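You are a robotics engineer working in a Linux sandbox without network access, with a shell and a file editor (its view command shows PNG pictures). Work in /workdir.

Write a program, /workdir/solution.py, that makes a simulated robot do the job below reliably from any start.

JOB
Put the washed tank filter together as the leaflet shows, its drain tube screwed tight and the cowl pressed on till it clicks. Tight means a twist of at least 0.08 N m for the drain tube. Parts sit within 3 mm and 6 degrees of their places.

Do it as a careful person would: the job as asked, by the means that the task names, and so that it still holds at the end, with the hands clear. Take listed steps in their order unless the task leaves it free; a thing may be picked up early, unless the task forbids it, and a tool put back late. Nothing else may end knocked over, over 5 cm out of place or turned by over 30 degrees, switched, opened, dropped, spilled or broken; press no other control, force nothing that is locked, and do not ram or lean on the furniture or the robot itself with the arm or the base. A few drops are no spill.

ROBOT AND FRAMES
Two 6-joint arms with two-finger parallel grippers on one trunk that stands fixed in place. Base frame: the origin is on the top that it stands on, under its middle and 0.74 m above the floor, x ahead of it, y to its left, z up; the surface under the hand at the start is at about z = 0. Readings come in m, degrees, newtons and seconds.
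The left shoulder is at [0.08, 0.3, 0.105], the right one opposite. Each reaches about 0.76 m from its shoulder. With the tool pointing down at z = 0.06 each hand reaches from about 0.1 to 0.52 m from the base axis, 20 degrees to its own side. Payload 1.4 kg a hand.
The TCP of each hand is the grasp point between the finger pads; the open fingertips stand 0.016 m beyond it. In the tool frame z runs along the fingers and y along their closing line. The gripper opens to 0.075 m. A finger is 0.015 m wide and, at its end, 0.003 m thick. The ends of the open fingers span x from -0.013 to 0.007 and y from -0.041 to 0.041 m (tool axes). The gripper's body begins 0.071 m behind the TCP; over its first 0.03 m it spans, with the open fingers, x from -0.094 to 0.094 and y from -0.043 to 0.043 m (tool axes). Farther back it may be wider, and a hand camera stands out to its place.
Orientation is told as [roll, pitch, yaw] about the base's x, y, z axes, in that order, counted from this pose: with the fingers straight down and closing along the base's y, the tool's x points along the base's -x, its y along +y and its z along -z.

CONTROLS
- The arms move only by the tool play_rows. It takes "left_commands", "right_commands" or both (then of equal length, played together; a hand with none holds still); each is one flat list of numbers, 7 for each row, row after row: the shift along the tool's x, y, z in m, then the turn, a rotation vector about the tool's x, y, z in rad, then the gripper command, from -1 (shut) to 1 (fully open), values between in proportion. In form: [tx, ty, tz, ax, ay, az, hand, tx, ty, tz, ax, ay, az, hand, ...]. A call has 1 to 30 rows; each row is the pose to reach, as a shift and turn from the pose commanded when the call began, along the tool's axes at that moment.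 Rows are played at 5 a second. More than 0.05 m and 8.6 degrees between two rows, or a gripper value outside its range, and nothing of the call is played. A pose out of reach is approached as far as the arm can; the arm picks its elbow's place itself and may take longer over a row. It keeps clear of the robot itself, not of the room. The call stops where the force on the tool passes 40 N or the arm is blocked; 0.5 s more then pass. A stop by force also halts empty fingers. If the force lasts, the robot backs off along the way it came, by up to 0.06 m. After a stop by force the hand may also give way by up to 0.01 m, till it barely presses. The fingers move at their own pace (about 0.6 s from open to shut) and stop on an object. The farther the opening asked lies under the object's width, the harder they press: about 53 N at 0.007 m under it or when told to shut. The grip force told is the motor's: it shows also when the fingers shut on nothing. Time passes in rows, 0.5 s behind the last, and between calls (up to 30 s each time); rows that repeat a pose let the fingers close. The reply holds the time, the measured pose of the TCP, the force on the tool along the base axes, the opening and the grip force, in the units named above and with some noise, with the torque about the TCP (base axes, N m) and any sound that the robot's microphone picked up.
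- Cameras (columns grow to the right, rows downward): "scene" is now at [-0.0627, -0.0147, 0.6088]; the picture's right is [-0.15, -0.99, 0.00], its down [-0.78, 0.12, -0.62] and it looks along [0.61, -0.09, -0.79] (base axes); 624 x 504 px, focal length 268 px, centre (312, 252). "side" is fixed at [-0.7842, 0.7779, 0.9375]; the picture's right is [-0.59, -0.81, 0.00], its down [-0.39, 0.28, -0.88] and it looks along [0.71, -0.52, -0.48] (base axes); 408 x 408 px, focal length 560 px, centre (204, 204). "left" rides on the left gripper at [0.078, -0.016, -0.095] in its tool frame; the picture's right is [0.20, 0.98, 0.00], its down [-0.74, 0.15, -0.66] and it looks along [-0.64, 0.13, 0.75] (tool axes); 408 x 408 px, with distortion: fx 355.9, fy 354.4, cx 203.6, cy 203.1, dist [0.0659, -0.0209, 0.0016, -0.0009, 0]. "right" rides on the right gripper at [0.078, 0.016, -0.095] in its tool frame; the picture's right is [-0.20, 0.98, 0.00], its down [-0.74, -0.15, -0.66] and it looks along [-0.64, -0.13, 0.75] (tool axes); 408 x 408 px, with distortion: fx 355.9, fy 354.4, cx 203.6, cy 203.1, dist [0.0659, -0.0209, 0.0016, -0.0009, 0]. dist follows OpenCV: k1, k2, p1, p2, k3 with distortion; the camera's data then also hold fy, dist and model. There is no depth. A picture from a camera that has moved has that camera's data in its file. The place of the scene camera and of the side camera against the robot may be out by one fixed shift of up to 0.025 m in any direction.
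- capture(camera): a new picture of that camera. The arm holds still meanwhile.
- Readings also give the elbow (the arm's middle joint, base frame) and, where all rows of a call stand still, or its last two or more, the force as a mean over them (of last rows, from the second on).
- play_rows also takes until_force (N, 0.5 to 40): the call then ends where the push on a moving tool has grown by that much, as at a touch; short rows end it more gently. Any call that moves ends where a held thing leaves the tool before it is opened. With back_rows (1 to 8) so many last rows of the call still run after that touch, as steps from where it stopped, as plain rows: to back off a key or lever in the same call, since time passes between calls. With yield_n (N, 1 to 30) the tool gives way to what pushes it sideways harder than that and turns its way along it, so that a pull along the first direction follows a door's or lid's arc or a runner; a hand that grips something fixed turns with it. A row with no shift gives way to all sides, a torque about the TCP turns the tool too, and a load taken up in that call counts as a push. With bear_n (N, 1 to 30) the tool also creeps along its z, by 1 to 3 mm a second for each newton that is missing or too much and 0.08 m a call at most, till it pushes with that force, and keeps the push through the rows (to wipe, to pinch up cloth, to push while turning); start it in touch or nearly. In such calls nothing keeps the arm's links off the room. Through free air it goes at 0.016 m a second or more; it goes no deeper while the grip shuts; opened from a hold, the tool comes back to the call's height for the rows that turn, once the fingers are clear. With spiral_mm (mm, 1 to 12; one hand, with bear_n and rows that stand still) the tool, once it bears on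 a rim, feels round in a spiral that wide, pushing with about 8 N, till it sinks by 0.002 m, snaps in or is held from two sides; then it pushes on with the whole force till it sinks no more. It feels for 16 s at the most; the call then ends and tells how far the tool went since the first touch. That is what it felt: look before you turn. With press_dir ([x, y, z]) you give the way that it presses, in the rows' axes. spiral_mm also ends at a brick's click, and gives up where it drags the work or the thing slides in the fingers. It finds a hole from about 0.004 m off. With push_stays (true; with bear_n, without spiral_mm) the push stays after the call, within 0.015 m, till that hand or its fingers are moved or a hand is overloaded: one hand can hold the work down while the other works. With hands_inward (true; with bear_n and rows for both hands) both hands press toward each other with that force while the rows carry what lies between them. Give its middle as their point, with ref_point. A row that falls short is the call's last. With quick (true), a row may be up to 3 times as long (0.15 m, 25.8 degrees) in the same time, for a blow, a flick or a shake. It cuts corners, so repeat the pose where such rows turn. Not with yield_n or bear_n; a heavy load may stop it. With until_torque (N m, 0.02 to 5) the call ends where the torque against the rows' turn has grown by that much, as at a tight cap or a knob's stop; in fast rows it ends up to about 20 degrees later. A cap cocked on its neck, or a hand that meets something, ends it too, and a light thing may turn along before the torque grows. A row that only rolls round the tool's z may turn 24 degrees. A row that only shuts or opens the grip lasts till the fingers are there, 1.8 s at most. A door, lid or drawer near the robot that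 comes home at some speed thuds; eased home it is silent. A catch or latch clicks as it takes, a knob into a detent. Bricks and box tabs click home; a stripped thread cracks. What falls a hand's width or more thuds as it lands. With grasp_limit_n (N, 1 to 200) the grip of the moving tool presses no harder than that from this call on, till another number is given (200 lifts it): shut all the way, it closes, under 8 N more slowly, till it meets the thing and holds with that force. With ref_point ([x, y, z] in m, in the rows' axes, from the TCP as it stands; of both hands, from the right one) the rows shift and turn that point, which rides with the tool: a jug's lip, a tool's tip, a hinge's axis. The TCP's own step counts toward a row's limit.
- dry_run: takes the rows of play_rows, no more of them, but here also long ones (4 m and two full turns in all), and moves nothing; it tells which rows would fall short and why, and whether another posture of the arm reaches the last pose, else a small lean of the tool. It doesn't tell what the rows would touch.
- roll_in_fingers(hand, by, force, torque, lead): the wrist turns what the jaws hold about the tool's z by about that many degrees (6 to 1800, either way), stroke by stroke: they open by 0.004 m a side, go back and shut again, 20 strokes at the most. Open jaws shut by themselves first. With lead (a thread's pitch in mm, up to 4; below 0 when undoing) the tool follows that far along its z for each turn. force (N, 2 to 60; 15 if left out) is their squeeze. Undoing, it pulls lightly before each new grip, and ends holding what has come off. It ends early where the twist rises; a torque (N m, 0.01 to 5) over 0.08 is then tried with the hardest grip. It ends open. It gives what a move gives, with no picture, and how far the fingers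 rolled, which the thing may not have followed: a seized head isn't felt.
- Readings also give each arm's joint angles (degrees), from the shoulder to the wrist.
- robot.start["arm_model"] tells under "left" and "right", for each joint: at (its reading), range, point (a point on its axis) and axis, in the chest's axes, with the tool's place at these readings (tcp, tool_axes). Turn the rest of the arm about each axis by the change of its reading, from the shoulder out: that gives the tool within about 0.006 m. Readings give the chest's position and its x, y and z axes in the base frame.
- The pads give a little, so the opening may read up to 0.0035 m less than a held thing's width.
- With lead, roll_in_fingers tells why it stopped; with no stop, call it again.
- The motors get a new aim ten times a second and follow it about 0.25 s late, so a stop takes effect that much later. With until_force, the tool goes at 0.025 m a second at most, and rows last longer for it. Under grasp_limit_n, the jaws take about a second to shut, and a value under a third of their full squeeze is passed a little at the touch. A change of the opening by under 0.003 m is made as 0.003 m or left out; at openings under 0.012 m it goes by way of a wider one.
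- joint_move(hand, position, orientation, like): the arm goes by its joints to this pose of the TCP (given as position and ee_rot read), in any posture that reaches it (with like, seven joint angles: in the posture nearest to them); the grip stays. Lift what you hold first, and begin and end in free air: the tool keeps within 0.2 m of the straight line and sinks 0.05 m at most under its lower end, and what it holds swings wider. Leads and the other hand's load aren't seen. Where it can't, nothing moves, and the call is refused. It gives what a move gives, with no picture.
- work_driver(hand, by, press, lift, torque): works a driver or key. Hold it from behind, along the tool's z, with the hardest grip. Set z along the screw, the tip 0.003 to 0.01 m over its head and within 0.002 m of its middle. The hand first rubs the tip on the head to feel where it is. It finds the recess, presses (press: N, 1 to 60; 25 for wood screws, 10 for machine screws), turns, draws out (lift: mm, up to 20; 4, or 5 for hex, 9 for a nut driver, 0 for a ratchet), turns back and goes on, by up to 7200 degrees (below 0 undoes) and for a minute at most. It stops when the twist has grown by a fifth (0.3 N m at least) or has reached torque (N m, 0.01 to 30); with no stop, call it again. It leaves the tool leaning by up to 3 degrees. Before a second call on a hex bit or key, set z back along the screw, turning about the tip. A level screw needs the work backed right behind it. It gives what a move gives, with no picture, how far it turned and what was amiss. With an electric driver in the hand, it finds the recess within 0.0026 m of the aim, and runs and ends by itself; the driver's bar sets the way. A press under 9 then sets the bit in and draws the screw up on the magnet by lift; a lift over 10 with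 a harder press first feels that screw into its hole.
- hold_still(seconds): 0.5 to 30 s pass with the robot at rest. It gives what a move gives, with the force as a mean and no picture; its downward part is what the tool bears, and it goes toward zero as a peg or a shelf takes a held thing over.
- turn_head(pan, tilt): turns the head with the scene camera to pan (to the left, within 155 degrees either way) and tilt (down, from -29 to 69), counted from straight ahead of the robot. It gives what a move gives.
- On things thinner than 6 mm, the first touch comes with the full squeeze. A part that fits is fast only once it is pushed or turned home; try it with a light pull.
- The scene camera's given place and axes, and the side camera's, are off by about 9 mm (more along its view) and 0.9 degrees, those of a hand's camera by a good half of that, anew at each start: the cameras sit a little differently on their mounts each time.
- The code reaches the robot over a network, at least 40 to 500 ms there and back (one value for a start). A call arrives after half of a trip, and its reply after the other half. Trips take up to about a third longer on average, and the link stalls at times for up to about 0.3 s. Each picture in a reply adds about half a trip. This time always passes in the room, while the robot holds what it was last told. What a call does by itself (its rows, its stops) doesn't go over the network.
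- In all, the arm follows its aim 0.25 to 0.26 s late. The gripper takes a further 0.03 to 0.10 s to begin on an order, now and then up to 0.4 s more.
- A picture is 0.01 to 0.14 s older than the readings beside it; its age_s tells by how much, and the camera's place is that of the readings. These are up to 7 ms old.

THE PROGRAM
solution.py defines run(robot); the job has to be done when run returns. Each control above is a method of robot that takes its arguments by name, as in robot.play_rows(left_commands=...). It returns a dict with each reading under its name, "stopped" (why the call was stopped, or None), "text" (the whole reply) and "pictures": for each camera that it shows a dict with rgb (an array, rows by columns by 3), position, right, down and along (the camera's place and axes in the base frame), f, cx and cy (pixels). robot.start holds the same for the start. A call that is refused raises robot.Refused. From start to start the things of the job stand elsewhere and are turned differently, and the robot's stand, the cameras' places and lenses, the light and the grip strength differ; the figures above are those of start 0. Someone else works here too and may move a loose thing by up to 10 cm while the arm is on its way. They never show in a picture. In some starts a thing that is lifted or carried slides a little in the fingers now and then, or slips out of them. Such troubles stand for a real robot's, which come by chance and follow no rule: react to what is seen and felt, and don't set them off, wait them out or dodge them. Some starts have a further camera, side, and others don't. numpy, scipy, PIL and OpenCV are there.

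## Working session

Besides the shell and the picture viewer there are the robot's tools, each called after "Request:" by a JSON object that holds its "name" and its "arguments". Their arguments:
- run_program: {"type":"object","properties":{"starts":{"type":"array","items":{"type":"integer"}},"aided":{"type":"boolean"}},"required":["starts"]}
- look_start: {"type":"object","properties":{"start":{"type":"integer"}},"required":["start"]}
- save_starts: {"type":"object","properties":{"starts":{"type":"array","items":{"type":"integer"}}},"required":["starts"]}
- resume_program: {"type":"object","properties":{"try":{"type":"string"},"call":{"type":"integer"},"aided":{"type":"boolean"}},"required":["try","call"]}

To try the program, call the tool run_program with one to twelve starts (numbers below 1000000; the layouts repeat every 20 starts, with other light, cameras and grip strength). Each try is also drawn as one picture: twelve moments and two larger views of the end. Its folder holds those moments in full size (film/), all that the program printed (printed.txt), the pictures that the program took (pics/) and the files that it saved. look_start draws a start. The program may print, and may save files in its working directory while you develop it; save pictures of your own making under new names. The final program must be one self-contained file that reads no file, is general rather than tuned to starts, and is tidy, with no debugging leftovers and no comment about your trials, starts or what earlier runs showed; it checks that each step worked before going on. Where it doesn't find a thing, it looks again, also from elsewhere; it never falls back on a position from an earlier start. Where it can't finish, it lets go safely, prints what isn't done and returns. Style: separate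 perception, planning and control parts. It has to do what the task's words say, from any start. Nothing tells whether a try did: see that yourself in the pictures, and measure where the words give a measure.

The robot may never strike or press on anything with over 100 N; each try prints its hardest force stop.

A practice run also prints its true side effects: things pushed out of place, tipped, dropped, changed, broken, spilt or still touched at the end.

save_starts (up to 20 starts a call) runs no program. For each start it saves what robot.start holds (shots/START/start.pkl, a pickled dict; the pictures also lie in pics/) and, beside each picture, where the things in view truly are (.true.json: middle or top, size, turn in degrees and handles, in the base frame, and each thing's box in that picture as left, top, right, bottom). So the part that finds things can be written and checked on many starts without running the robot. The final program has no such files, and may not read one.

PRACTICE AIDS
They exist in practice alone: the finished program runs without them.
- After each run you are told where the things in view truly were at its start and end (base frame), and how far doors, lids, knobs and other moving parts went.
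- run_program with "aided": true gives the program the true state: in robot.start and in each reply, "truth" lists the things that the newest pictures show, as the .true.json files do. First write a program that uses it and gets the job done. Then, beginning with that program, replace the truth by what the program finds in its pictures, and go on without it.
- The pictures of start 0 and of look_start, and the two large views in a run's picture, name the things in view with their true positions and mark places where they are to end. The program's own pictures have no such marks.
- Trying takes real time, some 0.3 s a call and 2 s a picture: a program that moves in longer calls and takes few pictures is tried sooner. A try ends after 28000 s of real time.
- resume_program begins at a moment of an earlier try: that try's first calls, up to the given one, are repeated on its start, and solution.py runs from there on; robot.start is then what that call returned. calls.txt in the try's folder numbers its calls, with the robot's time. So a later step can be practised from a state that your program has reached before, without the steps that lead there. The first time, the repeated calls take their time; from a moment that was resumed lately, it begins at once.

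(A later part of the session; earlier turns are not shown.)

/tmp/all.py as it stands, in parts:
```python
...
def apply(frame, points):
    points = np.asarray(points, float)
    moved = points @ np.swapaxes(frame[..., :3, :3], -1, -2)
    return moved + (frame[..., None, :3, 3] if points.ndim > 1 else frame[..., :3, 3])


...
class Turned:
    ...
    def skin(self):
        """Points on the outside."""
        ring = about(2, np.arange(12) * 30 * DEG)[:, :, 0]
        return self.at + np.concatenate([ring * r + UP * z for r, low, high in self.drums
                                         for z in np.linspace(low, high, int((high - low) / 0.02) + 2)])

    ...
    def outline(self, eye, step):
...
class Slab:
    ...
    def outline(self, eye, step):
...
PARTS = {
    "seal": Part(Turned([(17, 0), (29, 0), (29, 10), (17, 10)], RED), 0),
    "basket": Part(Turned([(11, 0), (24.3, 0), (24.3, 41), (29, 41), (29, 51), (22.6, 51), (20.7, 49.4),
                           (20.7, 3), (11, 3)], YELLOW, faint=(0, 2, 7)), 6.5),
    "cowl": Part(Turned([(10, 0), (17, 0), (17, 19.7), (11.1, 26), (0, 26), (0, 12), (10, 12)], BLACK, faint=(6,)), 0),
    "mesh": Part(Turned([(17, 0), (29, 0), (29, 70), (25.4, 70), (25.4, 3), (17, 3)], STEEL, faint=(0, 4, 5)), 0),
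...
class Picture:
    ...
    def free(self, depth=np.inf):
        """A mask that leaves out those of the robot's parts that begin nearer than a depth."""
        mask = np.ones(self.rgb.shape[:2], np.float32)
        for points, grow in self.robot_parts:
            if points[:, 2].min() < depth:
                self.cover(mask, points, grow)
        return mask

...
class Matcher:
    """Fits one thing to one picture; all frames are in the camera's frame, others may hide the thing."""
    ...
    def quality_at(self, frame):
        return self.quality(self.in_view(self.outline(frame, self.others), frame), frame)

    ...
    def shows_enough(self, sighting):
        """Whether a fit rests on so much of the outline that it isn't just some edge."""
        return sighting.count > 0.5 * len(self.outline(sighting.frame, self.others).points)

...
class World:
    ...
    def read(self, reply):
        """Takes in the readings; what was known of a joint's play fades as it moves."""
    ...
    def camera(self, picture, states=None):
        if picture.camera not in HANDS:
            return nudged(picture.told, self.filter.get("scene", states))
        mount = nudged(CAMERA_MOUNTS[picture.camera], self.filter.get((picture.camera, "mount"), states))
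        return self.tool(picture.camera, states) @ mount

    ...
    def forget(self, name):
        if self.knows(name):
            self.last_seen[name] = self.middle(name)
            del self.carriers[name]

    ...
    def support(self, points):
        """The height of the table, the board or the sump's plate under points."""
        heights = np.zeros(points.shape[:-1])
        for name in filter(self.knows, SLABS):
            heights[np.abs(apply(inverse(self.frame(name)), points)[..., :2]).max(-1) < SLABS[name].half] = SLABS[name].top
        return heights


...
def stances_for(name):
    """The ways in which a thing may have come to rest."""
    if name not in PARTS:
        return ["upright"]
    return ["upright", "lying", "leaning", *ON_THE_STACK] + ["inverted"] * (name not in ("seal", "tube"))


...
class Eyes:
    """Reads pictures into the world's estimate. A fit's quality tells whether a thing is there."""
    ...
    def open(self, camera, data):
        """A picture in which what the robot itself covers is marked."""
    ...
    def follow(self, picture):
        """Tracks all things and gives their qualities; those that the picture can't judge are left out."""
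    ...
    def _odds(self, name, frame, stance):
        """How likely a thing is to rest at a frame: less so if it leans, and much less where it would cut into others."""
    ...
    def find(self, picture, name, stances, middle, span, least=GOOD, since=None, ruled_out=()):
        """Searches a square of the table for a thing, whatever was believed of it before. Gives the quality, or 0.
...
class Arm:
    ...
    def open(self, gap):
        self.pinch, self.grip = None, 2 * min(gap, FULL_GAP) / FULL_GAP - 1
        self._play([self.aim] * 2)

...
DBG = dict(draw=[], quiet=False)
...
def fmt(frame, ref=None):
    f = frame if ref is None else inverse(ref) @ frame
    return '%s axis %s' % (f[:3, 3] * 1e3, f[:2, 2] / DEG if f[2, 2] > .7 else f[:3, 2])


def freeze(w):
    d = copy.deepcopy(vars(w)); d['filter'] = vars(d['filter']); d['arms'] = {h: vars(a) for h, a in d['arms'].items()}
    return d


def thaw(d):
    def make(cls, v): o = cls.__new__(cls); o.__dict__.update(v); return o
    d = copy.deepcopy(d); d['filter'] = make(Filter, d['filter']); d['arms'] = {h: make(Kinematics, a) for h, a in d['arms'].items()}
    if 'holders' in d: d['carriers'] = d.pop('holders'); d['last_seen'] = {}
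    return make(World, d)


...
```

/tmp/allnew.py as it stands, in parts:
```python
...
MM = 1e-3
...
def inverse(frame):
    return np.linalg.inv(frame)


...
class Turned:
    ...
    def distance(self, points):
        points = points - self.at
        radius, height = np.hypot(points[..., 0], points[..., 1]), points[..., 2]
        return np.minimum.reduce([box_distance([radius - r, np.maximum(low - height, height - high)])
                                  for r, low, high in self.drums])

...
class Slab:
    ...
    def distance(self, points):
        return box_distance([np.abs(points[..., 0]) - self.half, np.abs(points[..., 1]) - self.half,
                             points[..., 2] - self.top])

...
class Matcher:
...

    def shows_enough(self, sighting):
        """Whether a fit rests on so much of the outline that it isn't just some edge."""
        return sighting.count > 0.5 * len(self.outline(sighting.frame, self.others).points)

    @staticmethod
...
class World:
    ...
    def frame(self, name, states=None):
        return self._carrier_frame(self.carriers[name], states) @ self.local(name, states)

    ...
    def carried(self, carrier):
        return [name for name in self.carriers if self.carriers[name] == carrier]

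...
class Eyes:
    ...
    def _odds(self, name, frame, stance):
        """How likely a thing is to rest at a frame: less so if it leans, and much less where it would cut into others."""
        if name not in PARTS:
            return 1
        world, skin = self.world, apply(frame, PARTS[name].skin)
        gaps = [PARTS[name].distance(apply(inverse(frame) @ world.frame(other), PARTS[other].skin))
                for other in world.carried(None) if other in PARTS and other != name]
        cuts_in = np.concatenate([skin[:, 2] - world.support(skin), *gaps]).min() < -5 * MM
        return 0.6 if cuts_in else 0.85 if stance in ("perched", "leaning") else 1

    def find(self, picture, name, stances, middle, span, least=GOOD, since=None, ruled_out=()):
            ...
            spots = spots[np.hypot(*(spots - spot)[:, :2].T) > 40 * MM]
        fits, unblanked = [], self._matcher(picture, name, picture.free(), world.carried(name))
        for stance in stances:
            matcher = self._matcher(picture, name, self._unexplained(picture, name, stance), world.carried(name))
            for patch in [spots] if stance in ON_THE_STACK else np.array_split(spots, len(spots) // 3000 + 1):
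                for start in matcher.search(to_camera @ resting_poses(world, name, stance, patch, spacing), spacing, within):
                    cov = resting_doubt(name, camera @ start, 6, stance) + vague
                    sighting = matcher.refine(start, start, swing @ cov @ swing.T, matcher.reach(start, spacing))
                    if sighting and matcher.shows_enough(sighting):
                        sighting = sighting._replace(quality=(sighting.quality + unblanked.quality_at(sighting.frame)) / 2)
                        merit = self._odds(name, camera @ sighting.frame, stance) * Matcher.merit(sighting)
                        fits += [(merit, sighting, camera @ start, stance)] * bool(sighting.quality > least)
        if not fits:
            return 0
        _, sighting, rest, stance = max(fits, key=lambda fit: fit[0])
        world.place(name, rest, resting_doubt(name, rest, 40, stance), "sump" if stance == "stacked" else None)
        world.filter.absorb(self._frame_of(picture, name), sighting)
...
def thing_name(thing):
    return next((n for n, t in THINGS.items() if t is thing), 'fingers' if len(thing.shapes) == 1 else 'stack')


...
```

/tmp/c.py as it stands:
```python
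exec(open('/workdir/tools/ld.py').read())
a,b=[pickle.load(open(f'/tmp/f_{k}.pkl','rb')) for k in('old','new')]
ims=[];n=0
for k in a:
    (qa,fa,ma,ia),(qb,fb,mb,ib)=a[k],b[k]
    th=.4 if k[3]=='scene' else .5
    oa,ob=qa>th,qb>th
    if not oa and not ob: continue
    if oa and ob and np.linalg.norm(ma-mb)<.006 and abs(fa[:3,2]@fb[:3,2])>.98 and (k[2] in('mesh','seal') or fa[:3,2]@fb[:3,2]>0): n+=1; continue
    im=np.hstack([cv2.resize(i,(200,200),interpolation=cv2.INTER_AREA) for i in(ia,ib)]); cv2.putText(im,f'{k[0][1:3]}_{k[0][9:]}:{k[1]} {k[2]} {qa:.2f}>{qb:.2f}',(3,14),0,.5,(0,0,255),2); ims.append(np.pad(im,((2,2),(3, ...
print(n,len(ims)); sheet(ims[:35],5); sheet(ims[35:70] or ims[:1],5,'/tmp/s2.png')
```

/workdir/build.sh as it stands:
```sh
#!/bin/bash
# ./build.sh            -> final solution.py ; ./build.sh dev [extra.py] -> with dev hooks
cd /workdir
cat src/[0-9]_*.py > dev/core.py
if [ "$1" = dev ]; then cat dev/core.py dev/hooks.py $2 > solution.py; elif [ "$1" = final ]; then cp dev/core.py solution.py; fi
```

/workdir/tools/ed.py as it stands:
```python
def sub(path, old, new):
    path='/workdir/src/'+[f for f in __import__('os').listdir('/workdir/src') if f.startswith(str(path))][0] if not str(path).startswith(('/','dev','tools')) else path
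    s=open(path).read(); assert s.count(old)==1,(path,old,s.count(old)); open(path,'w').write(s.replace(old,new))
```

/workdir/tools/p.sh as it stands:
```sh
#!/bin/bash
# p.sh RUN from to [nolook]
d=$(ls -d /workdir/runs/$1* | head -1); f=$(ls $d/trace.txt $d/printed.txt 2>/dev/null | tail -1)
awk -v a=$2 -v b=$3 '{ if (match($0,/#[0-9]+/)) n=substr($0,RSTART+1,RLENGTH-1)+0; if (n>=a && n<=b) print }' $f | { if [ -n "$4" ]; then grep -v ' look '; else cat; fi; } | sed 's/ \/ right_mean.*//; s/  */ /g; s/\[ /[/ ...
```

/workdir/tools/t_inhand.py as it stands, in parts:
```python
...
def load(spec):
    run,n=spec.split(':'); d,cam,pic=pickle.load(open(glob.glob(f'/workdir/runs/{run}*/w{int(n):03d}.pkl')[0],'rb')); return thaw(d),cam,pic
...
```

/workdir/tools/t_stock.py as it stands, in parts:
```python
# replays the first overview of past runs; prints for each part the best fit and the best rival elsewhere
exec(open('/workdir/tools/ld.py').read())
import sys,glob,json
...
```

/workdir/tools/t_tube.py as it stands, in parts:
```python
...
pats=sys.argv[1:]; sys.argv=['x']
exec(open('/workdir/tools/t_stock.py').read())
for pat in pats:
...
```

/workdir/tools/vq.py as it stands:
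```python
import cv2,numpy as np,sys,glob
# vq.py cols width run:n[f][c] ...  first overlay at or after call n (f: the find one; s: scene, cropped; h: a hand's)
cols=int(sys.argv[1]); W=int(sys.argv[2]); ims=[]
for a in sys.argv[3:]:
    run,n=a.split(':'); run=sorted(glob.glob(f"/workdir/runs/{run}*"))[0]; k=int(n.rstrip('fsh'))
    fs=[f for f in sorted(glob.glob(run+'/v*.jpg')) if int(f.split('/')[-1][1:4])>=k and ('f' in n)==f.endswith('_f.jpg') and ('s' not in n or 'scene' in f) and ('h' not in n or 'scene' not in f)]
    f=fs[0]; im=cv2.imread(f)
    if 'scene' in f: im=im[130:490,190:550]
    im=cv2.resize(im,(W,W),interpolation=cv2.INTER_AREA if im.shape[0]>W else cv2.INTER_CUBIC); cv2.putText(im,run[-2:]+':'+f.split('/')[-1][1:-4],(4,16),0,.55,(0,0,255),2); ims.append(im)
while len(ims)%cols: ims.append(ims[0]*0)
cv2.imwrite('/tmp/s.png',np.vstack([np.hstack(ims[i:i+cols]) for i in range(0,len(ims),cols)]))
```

View /tmp/s.png

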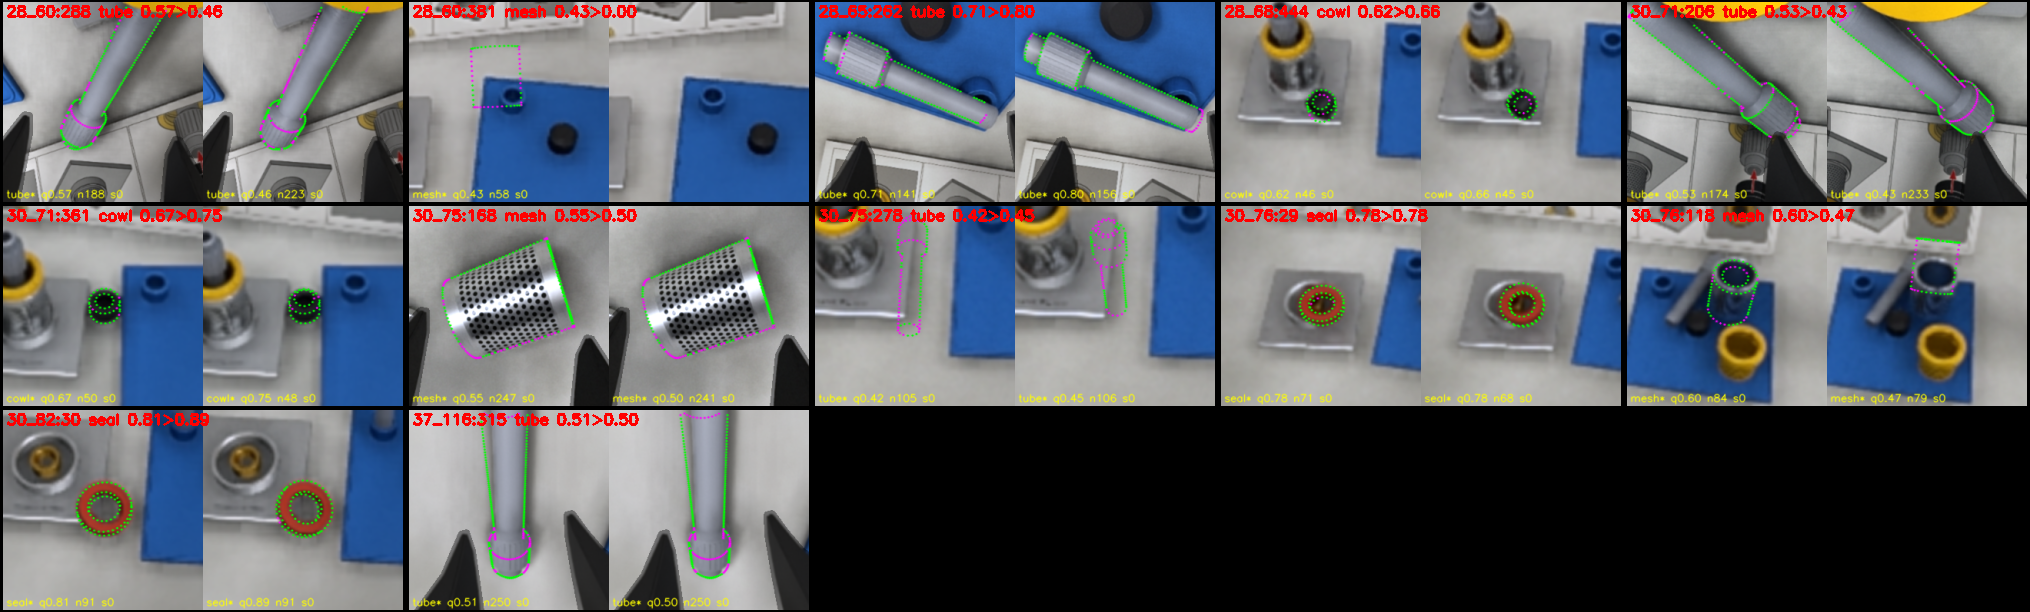

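```bash
cd /workdir && cat > /tmp/d.py <<'E'
exec(open('/workdir/tools/ld.py').read())
DBG['quiet']=True
a=pickle.load(open('/tmp/f_old.pkl','rb'))
_ref=Matcher.refine; FITS=[]
def ref(self,*a,**k):
    s=_ref(self,*a,**k)
    if s: FITS.append((s,self.shows_enough(s),len(self.outline(s.frame,self.others).points),Matcher(self.picture,self.thing,self.others,self.picture.free()).quality_at(s.frame)))
    return s
Matcher.refine=ref
for k in [('028_start60',288,'tube','left'),('030_start71',206,'tube','left'),('030_start76',118,'mesh','scene')]:
    k=[x for x in a if x[:3]==k[:3]][0]
    b,cam,pic=pickle.load(open(f'/workdir/runs/{k[0]}/w{k[1]:03d}.pkl','rb')); w=thaw(b); e=Eyes(w); p=e.open(cam,pic); name=k[2]
    e.follow(p); w.forget(name); FITS.clear(); C=w.camera(p); w0=thaw(freeze(w))
    e.find(p,name,stances_for(name),a[k][2],0.04); print(k,'old',fmt(a[k][1]))
    for s,ok,n,uq in sorted(FITS,key=lambda f:-f[0].quality)[:5]:
        F=C@s.frame; skin=apply(F,PARTS[name].skin)
        print('  q%.2f uq%.2f n%d/%d'%(s.quality,uq,s.count,n),ok,fmt(F),'odds',Eyes(w0)._odds(name,F,'upright'),'sunk %.1f'%((skin[:,2]-w0.support(skin)).min()*1e3))
E
python3 /tmp/d.py
```

```text
('028_start60', 288, 'tube', 'left') old [390.06 113.68  13.18] axis [ 0.71 -0.7  -0.02]
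  q0.57 uq0.57 n186/196 True [389.63 114.16  14.31] axis [ 0.71 -0.7  -0.02] odds 0.6 sunk -5.4
  q0.51 uq0.51 n181/185 True [388.11 116.88  11.98] axis [ 0.7  -0.71  0.05] odds 0.6 sunk -7.8
  q0.51 uq0.51 n182/185 True [388.14 116.64  12.37] axis [ 0.7  -0.71  0.04] odds 0.6 sunk -7.4
  q0.50 uq0.50 n182/187 True [388.65 116.23  12.13] axis [ 0.7  -0.71  0.04] odds 0.6 sunk -7.5
  q0.48 uq0.49 n181/186 True [388.95 116.02  11.99] axis [ 0.7  -0.71  0.04] odds 0.6 sunk -7.8
('030_start71', 206, 'tube', 'left') old [390.53  86.24   9.92] axis [0.62 0.79 0.04]
  q0.53 uq0.53 n173/191 True [390.56  86.2    9.7 ] axis [0.62 0.79 0.04] odds 0.6 sunk -10.3
  q0.52 uq0.52 n173/192 True [390.62  86.17   9.59] axis [0.62 0.79 0.04] odds 0.6 sunk -10.4
  q0.41 uq0.41 n229/245 True [372.61 100.    51.23] axis [ 0.72  0.65 -0.26] odds 1 sunk 3.4
  q0.39 uq0.39 n174/174 True [446.59  59.68  12.38] axis [0.03 1.   0.07] odds 1 sunk 2.5
  q0.39 uq0.39 n238/251 True [373.18 102.99  53.91] axis [ 0.72  0.65 -0.26] odds 1 sunk 6.1
('030_start76', 118, 'mesh', 'scene') old [ 371.38 -106.31   78.2 ] axis [-0.  0. -1.]
  q0.59 uq0.57 n37/84 False [ 371.41 -106.33   78.36] axis [-0.  0. -1.] odds 1 sunk 0.1
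  q0.55 uq0.55 n37/85 False [ 372.81 -107.05    8.22] axis [ 0.03 -0.03] odds 1 sunk -0.0
  q0.46 uq0.47 n36/84 False [ 378.69 -108.06   78.17] axis [ 0.  0. -1.] odds 1 sunk -0.0
  q0.43 uq0.44 n66/79 True [ 429.02 -112.54   81.56] axis [-0.59  0.02 -0.81] odds 1 sunk -0.2
  q0.42 uq0.43 n63/84 True [ 426.82 -113.34   38.07] axis [-0.99  0.12 -0.01] odds 0.6 sunk 0.3
```

```bash
cd /workdir && cat > /tmp/e.py <<'E'
exec(open('/workdir/tools/ed.py').read())
sub(3,'''        """How likely a thing is to rest at a frame: less so if it leans, and much less where it would cut into others."""
        if name not in PARTS:
            return 1
        world, skin = self.world, apply(frame, PARTS[name].skin)
        gaps = [PARTS[name].distance(apply(inverse(frame) @ world.frame(other), PARTS[other].skin))
                for other in world.carried(None) if other in PARTS and other != name]
        cuts_in = np.concatenate([skin[:, 2] - world.support(skin), *gaps]).min() < -5 * MM
        return 0.6 if cuts_in else 0.85 if stance in ("perched", "leaning") else 1
''','''        """How likely a thing is to rest at a frame: less so if it leans or is sunk, much less where another part is."""
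        if name not in PARTS:
            return 1
        world, skin = self.world, apply(frame, PARTS[name].skin)
        for other in PARTS.keys() & world.carried(None) - {name}:
            if PARTS[name].distance(apply(inverse(frame) @ world.frame(other), PARTS[other].skin)).min() < -5 * MM:
                return 0.6
        sunk = (skin[:, 2] - world.support(skin)).min() < -5 * MM
        return 0.85 if sunk or stance in ("perched", "leaning") else 1
''')
sub(3,'''    def shows_enough(self, sighting):
        """Whether a fit rests on so much of the outline that it isn't just some edge."""
        return sighting.count > 0.5 * len(self.outline(sighting.frame, self.others).points)
''','''    def shows_enough(self, sighting, stance):
        """Whether a fit rests on so much of the outline that it isn't just some edge, as a flank easily is."""
        share = 0.5 if stance in ("lying", "leaning") else 0.38
        return sighting.count > share * len(self.outline(sighting.frame, self.others).points)
''')
sub(3,'matcher.shows_enough(sighting):','matcher.shows_enough(sighting, stance):')
E
python3 /tmp/e.py && python3 - <<'E'
s=open('/workdir/src/3_perception.py').read()
s=s.replace("for other in PARTS.keys() & world.carried(None) - {name}:","for other in (PARTS.keys() - {name}).intersection(world.carried(None)):")
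open('/workdir/src/3_perception.py','w').write(s)
s=open('/workdir/tools/t_stock.py').read()
s=s.replace("self.shows_enough(s)","self.shows_enough(s,'lying' if thing_name(self.thing)=='tube' else 'upright')")
open('/workdir/tools/t_stock.py','w').write(s)
E
./build.sh; cat dev/core.py dev/hooks.py > /tmp/allnew.py; (python3 tools/t_stock.py 038 037 036 030 028 026 > /tmp/a.txt 2>&1 &  python3 tools/t_find.py /tmp/allnew.py /tmp/f_new.pkl 026 028 03 > /tmp/b.txt 2>&1; wait); cat /tmp/b.txt; python3 - <<'E'
import re
for l in open('/tmp/a.txt'):
    ms=re.findall(r'm([\d.]+)/([\d.]+)',l)
    if 'MISS' in l or 'NOFIT' in l or not ms or any(float(b)>.75*float(a) for a,b in ms): print(' '.join(l.split()))
E
python3 /tmp/c.py
```

```text
038_start138 mesh MISSING (48,-54) q0.37 n71 m1.08/0.49 rq0.27
037_start112 mesh (34,-67) q0.57 n51 m1.53/0.56 rq0.36 tube (8,125) q0.62 n61 m1.73/1.32 rq0.46
037_start119 mesh (48,-54) q0.51 n52 m1.37/0.72 rq0.27 tube (-10,136) q0.61 n61 m1.71/1.44 rq0.51
/030_start72 mesh (35,-67) q0.59 n56 m1.61/0.45 rq0.28 tube (7,125) q0.67 n64 m1.89/1.52 rq0.52
/028_start73 mesh (48,-51) q0.48 n51 m1.29/0.56 rq0.22 tube (2,81) q0.62 n54 m1.69/1.35 rq0.46
/026_start47 mesh (58,-55) q0.53 n52 m1.43/1.08 rq0.43
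217 8
```

View /tmp/s.png

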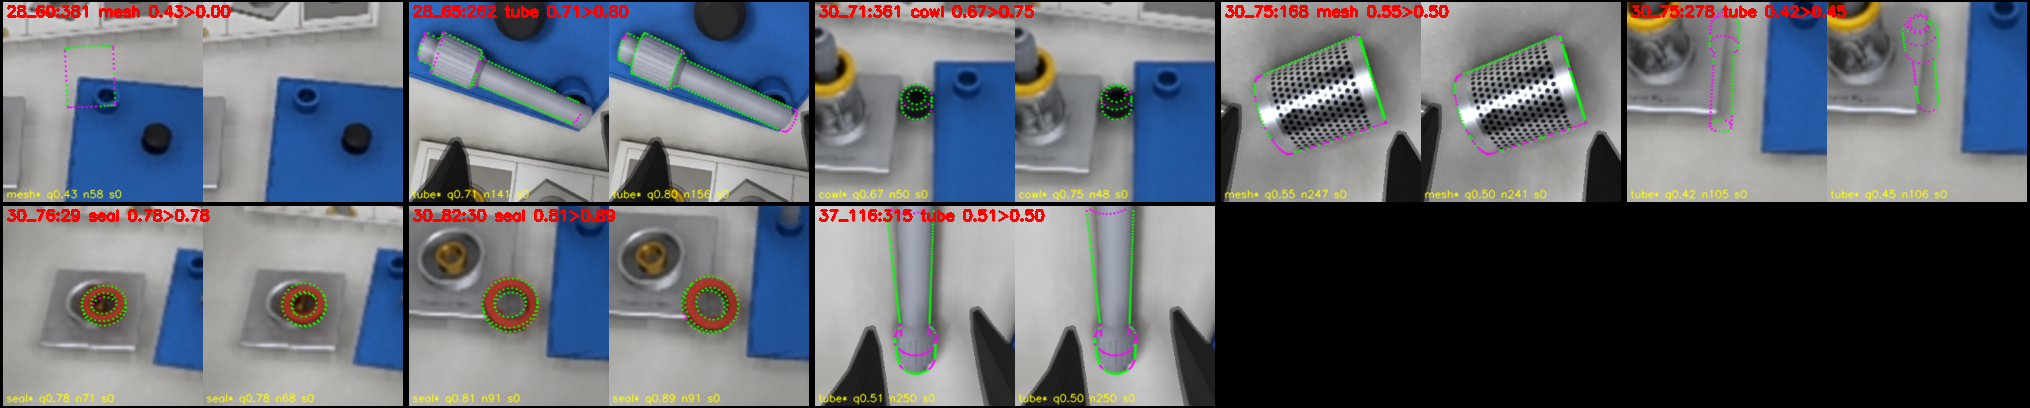

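```bash
cd /workdir && ./build.sh dev && cp -r src /tmp/src_039
```

```text
(no output)
```

Request:
{"name": "run_program", "arguments": {"starts": [132,138,133,159,84,144,145,146,148,149,152,153]}}

```text
start 132: the program ran to its end; ended at 658 s after 387 calls; force stops 0; side effects: none; picture: runs/039_start132/film.png
truly, at the start (base frame, m): 
truly, at the end (base frame, m): 
#160 Setback: the part slipped out of the fingers
#326 == #326 nip -> 0.22
#332 Setback: the cowl is not where it was
#387 The tank filter is together.
#387 == end #387 looks 130  905s
basket [-0.5, -0.1, 53.1] cowl [1.5, 0.3, 141.7] mesh [-1.6, 0.8, 25.5] tube [-0.7, 0.6, 15.2]

start 138: the program ran to its end; ended at 715 s after 401 calls; force stops 0; side effects: none; picture: runs/039_start138/film.png
truly, at the start (base frame, m): 
truly, at the end (base frame, m): 
#78 Setback: the mesh is not where it was
#112 Setback: something holds the left hand back
#191 Setback: the part slipped out of the fingers
#361 == #361 nip -> 0.24
#401 The tank filter is together.
#401 == end #401 looks 126  922s
basket [-0.4, 0.9, 51.7] cowl [1.3, -0.1, 140.3] mesh [-1.0, 0.8, 23.3] tube [-0.1, -0.0, 16.6]

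start 133: the program ran to its end; ended at 616 s after 337 calls; force stops 0; side effects: none; picture: runs/039_start133/film.png
truly, at the start (base frame, m): 
truly, at the end (base frame, m): 
#292 == #292 nip -> 0.07
#304 == #304 nip -> 0.26
#337 The tank filter is together.
#337 == end #337 looks 103  786s
basket [0.4, -0.8, 52.8] cowl [1.4, -0.0, 141.4] mesh [-0.5, -0.8, 24.4] tube [-0.1, -0.2, 17.6]

start 159: the program ran to its end; ended at 758 s after 385 calls; force stops 0; side effects: none; picture: runs/039_start159/film.png
truly, at the start (base frame, m): 
truly, at the end (base frame, m): 
#163 Setback: the part slipped out of the fingers
#199 Setback: the basket is not where it was
#205 Setback: the tube can't be put in as it is held
#344 == #344 nip -> 0.29000000000000004
#385 The tank filter is together.
#385 == end #385 looks 124  987s
basket [0.3, 0.2, 51.5] cowl [1.6, -0.7, 139.8] mesh [0.3, 1.0, 22.5] tube [-0.4, 0.1, 13.8]

start 84: the program ran to its end; ended at 541 s after 329 calls; force stops 0; side effects: none; picture: runs/039_start84/film.png
truly, at the start (base frame, m): 
truly, at the end (base frame, m): 
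#268 == #268 nip -> 0.24000000000000002
#274 Setback: the cowl is not where it was
#329 The tank filter is together.
#329 == end #329 looks 106  727s
basket [0.9, -0.1, 51.5] cowl [1.3, -0.1, 139.8] mesh [-0.1, 0.7, 22.0] tube [-0.0, 0.1, 13.7]

start 144: the program ran to its end; ended at 745 s after 363 calls; force stops 0; side effects: none; picture: runs/039_start144/film.png
truly, at the start (base frame, m): 
truly, at the end (base frame, m): 
#92 Setback: the part slipped out of the fingers
#187 Setback: the part slipped out of the fingers
#326 == #326 nip -> 0.3
#363 The tank filter is together.
#363 == end #363 looks 124  946s
basket [-1.0, 0.3, 51.9] cowl [0.5, -0.6, 140.3] mesh [-2.5, -0.9, 22.8] tube [-1.5, 0.1, 14.4]

start 145: the program ran to its end; ended at 529 s after 301 calls; force stops 0; side effects: none; picture: runs/039_start145/film.png
truly, at the start (base frame, m): 
truly, at the end (base frame, m): 
#266 == #266 nip -> 0.19
#301 The tank filter is together.
#301 == end #301 looks 90  705s
basket [1.7, -0.2, 52.2] cowl [2.2, 0.1, 140.8] mesh [0.5, -0.2, 23.3] tube [-0.0, 0.3, 14.2]

start 146: the program ran to its end; ended at 543 s after 351 calls; force stops 1, the hardest at 40 N; side effects: none; picture: runs/039_start146/film.png
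truly, at the start (base frame, m): 
truly, at the end (base frame, m): 
#19 Setback: the part slipped out of the fingers
#316 == #316 nip -> 0.31
#351 The tank filter is together.
#351 == end #351 looks 113  724s
basket [-0.3, 0.9, 52.1] cowl [1.7, -0.2, 140.4] mesh [0.0, 0.8, 22.7] tube [-1.1, 0.8, 16.1]

start 148: the program ran to its end; ended at 698 s after 383 calls; force stops 0; side effects: none; picture: runs/039_start148/film.png
truly, at the start (base frame, m): 
truly, at the end (base frame, m): 
#14 Setback: the seal is not where it was
#234 Setback: something holds the left hand back
#348 == #348 nip -> 0.45999999999999996
#383 The tank filter is together.
#383 == end #383 looks 123  917s
basket [1.2, -0.6, 51.5] cowl [1.8, -0.5, 140.1] mesh [1.2, -0.9, 21.9] tube [-0.8, -0.0, 16.2]

start 149: the program ran to its end; ended at 561 s after 300 calls; force stops 0; side effects: none; picture: runs/039_start149/film.png
truly, at the start (base frame, m): 
truly, at the end (base frame, m): 
#265 == #265 nip -> 0.18000000000000002
#300 The tank filter is together.
#300 == end #300 looks 98  723s
basket [-0.0, -0.0, 52.2] cowl [0.9, -0.3, 140.8] mesh [1.1, -0.8, 22.9] tube [-0.4, 0.3, 14.9]

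start 152: the program ran to its end; ended at 758 s after 373 calls; force stops 0; side effects: none; picture: runs/039_start152/film.png
truly, at the start (base frame, m): 
truly, at the end (base frame, m): 
#177 Setback: the basket is not where it was
#184 Setback: the tube can't be put in as it is held
#339 == #339 nip -> 0.24999999999999997
#373 The tank filter is together.
#373 == end #373 looks 122  1003s
basket [-1.0, 0.7, 51.6] cowl [1.2, -0.2, 139.9] mesh [-0.1, 0.7, 22.3] tube [-1.7, 0.3, 15.9]

start 153: the program ran to its end; ended at 468 s after 173 calls; force stops 0; side effects: none; picture: runs/039_start153/film.png
truly, at the start (base frame, m): 
truly, at the end (base frame, m): 
#111 Setback: the part slipped out of the fingers
#170 Giving up: the mesh can't be found
#173 Not done: the mesh, the basket, the tube, the cowl.
#173 == end #173 looks 58  728s
```

```bash
cd /workdir && W=170 tools/p.sh 039_start153 72 173 | grep -E "look|find|==|Setb|GRASP|STOP|Giv" | cut -c1-170; python3 tools/vq.py 3 640 039_start153:106 039_start153:109 039_start153:113s 
```

```text
 #82 look left corr [-0.35 0.86 -0.47]: sump q0.60 n551 s1 | board q0.77 n30 s1 | basket q0.85 n25 s0 | cowl q0.88 n51 s0 | tube q0.58 n44 s0
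 #84 look left corr [0.26 0.12 -0.02]: sump q0.55 n589 s1 | board q0.93 n21 s1 | basket q0.83 n19 s0 | cowl q0.60 n53 s0 | tube q0.57 n47 s0
== #95 fit mesh (222s)
 #96 look scene corr None: basket q0.80 n128 s0 | board q0.81 n117 s1 | sump q0.53 n127 s0 | mesh q0.48 n99 s0 | tube q0.67 n87 s0 | cowl q0.82 n48 s0
GRASP mesh upright left cost 2.0 tilt 22 h 32 q [-53. 43. 62. 56. 10. 27.] home 1.2s
 #99 look left corr [-6.6 -0.65 3.68]: basket q0.86 n95 s20 | mesh q0.60 n219 s10 | board q0.59 n31 s2 | tube q0.80 n59 s5
 #101 look left corr [-1.35 0.42 0.78]: mesh q0.62 n295 s8 | board q0.95 n41 s13 | tube q0.71 n135 s1 | basket q0.82 n19 s1
 #105 look left corr [0.23 0.11 0.67]: mesh q0.58 n305 s3 | tube q0.69 n147 s3 | board q0.91 n35 s5
 #107 look left corr [-0.28 -0.07 -0.23]: mesh q0.69 n217 s3 | board q0.96 n36 s2 | tube q0.71 n143 s3
 #109 look left corr [-0.63 0.7 -1.17]: mesh q0.72 n217 s0 | board q0.83 n36 s2 | basket q0.13 n22 s0 | tube!(0.07) q0.82 n62 s1
== #109 put mesh (252s)
 #111 play_rows {} -> STOP stopped in row 5 (left hand): the held thing left the tool; the commanded pose is now the measured one | HEARD None
Setback: the part slipped out of the fingers
== #111 recover (258s)
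 #115 look scene corr None: basket q0.80 n127 s0 | sump q0.55 n250 s0 | board q0.74 n128 s1 | tube!(0.15) q0.67 n85 s12 | cowl q0.63 n48 s0
== #115 locate mesh (264s)
 #116 look scene corr None: basket q0.80 n127 s0 | sump q0.55 n250 s0 | board q0.76 n133 s1 | tube q0.66 n85 s0 | cowl q0.63 n48 s0
 #116 find mesh up,ly,le,st,pe,in in scene span 0.50 -> q0.61 [276.87 69.81 24.33] axis [0.75 -0.3 0.59] (9.6s)
 #118 find mesh ly in left span 0.13 -> q0.00 (1.1s)
 #118 look left corr [1.71 -1.01 0.5]: sump q0.66 n294 s2 | board q0.88 n64 s1 | mesh q0.16 n94 s16 | cowl q0.80 n70 s0 | tube q0.76 n69 s3
 #118 find mesh up,ly,le,st,pe,in in left span 0.04 -> q0.54 [308.35 87.86 62.52] axis [0.15 -0.82 -0.55] (1.5s)
 #120 find mesh in in left span 0.13 -> q0.00 (0.3s)
 #120 look left corr [-0.73 -1.56 -0.11]: sump q0.62 n327 s2 | mesh q0.27 n195 s1 | board q0.85 n72 s1 | tube q0.79 n112 s1 | cowl q0.64 n55 s0
 #122 look scene corr None: basket q0.80 n127 s0 | sump q0.55 n250 s0 | board q0.76 n133 s1 | tube q0.66 n85 s0 | cowl q0.62 n48 s0
 #122 find mesh up,ly,le,st,pe,in in scene span 0.50 -> q0.45 [225.27 -2.74 68.55] axis [-0.9 -0. -0.43] (9.1s)
 #124 find mesh ly in right span 0.13 -> q0.00 (0.9s)
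 #124 look right corr [-16.82 2.64 1.56]: basket q0.79 n219 s5 | board q0.79 n153 s24 | mesh q0.02 n77 s0 | tube q0.61 n85 s2 | cowl q0.60 n68 s1 | sump q0.16 n33 s0
 #126 find board up in right span 0.13 -> q0.00 (0.3s)
 #126 find sump up in right span 0.13 -> q0.00 (0.6s)
 #126 look right corr [0. 0. 0.]: sump q0.39 n391 s5 | board q0.34 n61 s4
 #128 find mesh ly in right span 0.13 -> q0.00 (1.0s)
 #128 look right corr [4.72 4.69 -1.26]: sump q0.40 n257 s1 | basket q0.80 n76 s9 | board q0.73 n80 s3 | mesh q0.06 n104 s7 | cowl q0.74 n73 s0 | tube q0.57 n54 s0
 #128 find mesh up,ly,le,st,pe,in in right span 0.04 -> q0.00 (1.6s)
 #130 look scene corr None: basket q0.80 n128 s0 | sump q0.56 n250 s0 | board q0.76 n133 s1 | tube q0.65 n86 s0 | cowl q0.63 n48 s0
 #130 find mesh up,ly,le,st,pe,in in scene span 0.50 -> q0.00 (9.0s)
 #131 look scene corr None: basket q0.79 n128 s0 | sump q0.55 n250 s0 | board q0.77 n133 s1 | tube q0.64 n86 s0 | cowl q0.63 n48 s0
 #131 find mesh up,ly,le,st,pe,in in scene span 0.13 -> q0.00 (9.2s)
 #133 look left corr [-0.06 0.57 -0.32]: sump q0.58 n391 s0 | board q0.61 n97 s2 | cowl q0.78 n58 s0 | tube q0.71 n42 s0
 #133 find mesh up,ly,le,st,pe,in in left span 0.20 -> q0.47 [224.62 2.78 68.29] axis [-0.06 0.86 -0.51] (14.3s)
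 #135 find mesh in in left span 0.13 -> q0.00 (0.4s)
 #135 look left corr [0.6 0.66 -1.08]: board q0.60 n105 s3 | basket q0.85 n70 s1 | sump q0.47 n166 s1 | mesh q0.16 n101 s3 | tube q0.70 n99 s6 | cowl q0.63 n58 s1
 #135 find mesh up,ly,le,st,pe,in in left span 0.04 -> q0.00 (1.6s)
 #137 look left corr [-0.5 -1.34 0.59]: board q0.84 n117 s2 | tube q0.83 n119 s1 | cowl q0.82 n76 s1
 #137 find mesh up,ly,le,st,pe,in in left span 0.20 -> q0.00 (8.6s)
 #139 look left corr [-0.14 1.35 -1.17]: basket q0.87 n146 s3 | board q0.54 n125 s1 | sump q0.53 n93 s2 | cowl q0.79 n24 s0
 #139 find mesh up,ly,le,st,pe,in in left span 0.20 -> q0.00 (19.0s)
 #141 look left corr [-1.22 -2.03 1.66]: sump q0.59 n153 s11
 #141 find mesh up,ly,le,st,pe,in in left span 0.20 -> q0.49 [423.84 75.7 75.18] axis [-0.68 -0.04 -0.73] (8.9s)
 #143 find mesh in in left span 0.13 -> q0.00 (0.2s)
 #143 look left corr [1.66 1.89 0.58]: board q0.77 n95 s5 | mesh q0.20 n197 s2 | tube q0.84 n49 s1 | sump q0.39 n19 s0
 #143 find mesh up,ly,le,st,pe,in in left span 0.04 -> q0.00 (1.4s)
 #145 look left corr [-0.55 -0.71 -0.81]: sump q0.69 n169 s7
 #145 find mesh up,ly,le,st,pe,in in left span 0.20 -> q0.45 [271.79 209.49 28.93] axis [-0.02 1. 0.09] (14.4s)
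 #147 find mesh ly in left span 0.13 -> q0.46 [285.62 214.17 39.4] axis [0.01 -1. 0.04] (1.0s)
 #147 look left corr [0.18 -0.47 0.33]: sump q0.64 n295 s1 | mesh q0.10 n114 s5 | mesh* q0.46 n182 s0
 #147 find mesh up,ly,le,st,pe,in in left span 0.04 -> q0.52 [283.63 144.05 38.6] axis [-0.01 1. -0.05] (1.7s)
 #149 find mesh ly in left span 0.13 -> q0.00 (1.0s)
 #149 look left corr [0.54 1.06 0.6]: sump q0.54 n272 s4 | mesh q0.01 n170 s0
 #152 look right corr [1.63 -1.59 0.43]: board q0.98 n38 s2 | tube q0.72 n64 s6
 #152 find mesh up,ly,le,st,pe,in in right span 0.20 -> q0.00 (9.1s)
 #154 look right corr [0.75 1.25 0.11]: board q0.96 n54 s7 | basket q0.79 n46 s1
 #154 find mesh up,ly,le,st,pe,in in right span 0.20 -> q0.00 (16.4s)
 #157 look left corr [0. 0. 0.]: 
 #157 find mesh up,ly,le,st,pe,in in left span 0.20 -> q0.43 [420.04 294.53 73.05] axis [-0.71 -0.05 -0.7] (7.2s)
 #159 find mesh in in left span 0.13 -> q0.00 (0.2s)
 #159 look left corr [0. 0. 0.]: mesh q0.17 n114 s5
 #159 find mesh up,ly,le,st,pe,in in left span 0.04 -> q0.00 (1.7s)
 #161 look left corr [0. 0. 0.]: 
 #161 find mesh up,ly,le,st,pe,in in left span 0.20 -> q0.42 [241.48 424.68 15.56] axis [-0.01 31.19] (10.4s)
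 #163 find mesh up in left span 0.13 -> q0.00 (0.2s)
 #163 look left corr [0. 0. 0.]: mesh q0.00 n195 s0
 #163 find mesh up,ly,le,st,pe,in in left span 0.04 -> q0.00 (1.6s)
 #166 look right corr [0. 0. 0.]: 
 #166 find mesh up,ly,le,st,pe,in in right span 0.20 -> q0.00 (8.1s)
 #168 look right corr [0. 0. 0.]: 
 #168 find mesh up,ly,le,st,pe,in in right span 0.20 -> q0.40 [242.07 -378.72 15.8] axis [1.8 -36.09] (10.9s)
 #170 find mesh up in right span 0.13 -> q0.00 (0.3s)
 #170 look right corr [0. 0. 0.]: mesh q0.00 n188 s0
 #170 find mesh up,ly,le,st,pe,in in right span 0.04 -> q0.00 (1.6s)
Giving up: the mesh can't be found
== #170 leave (724s)
== end #173 looks 58 728s
```

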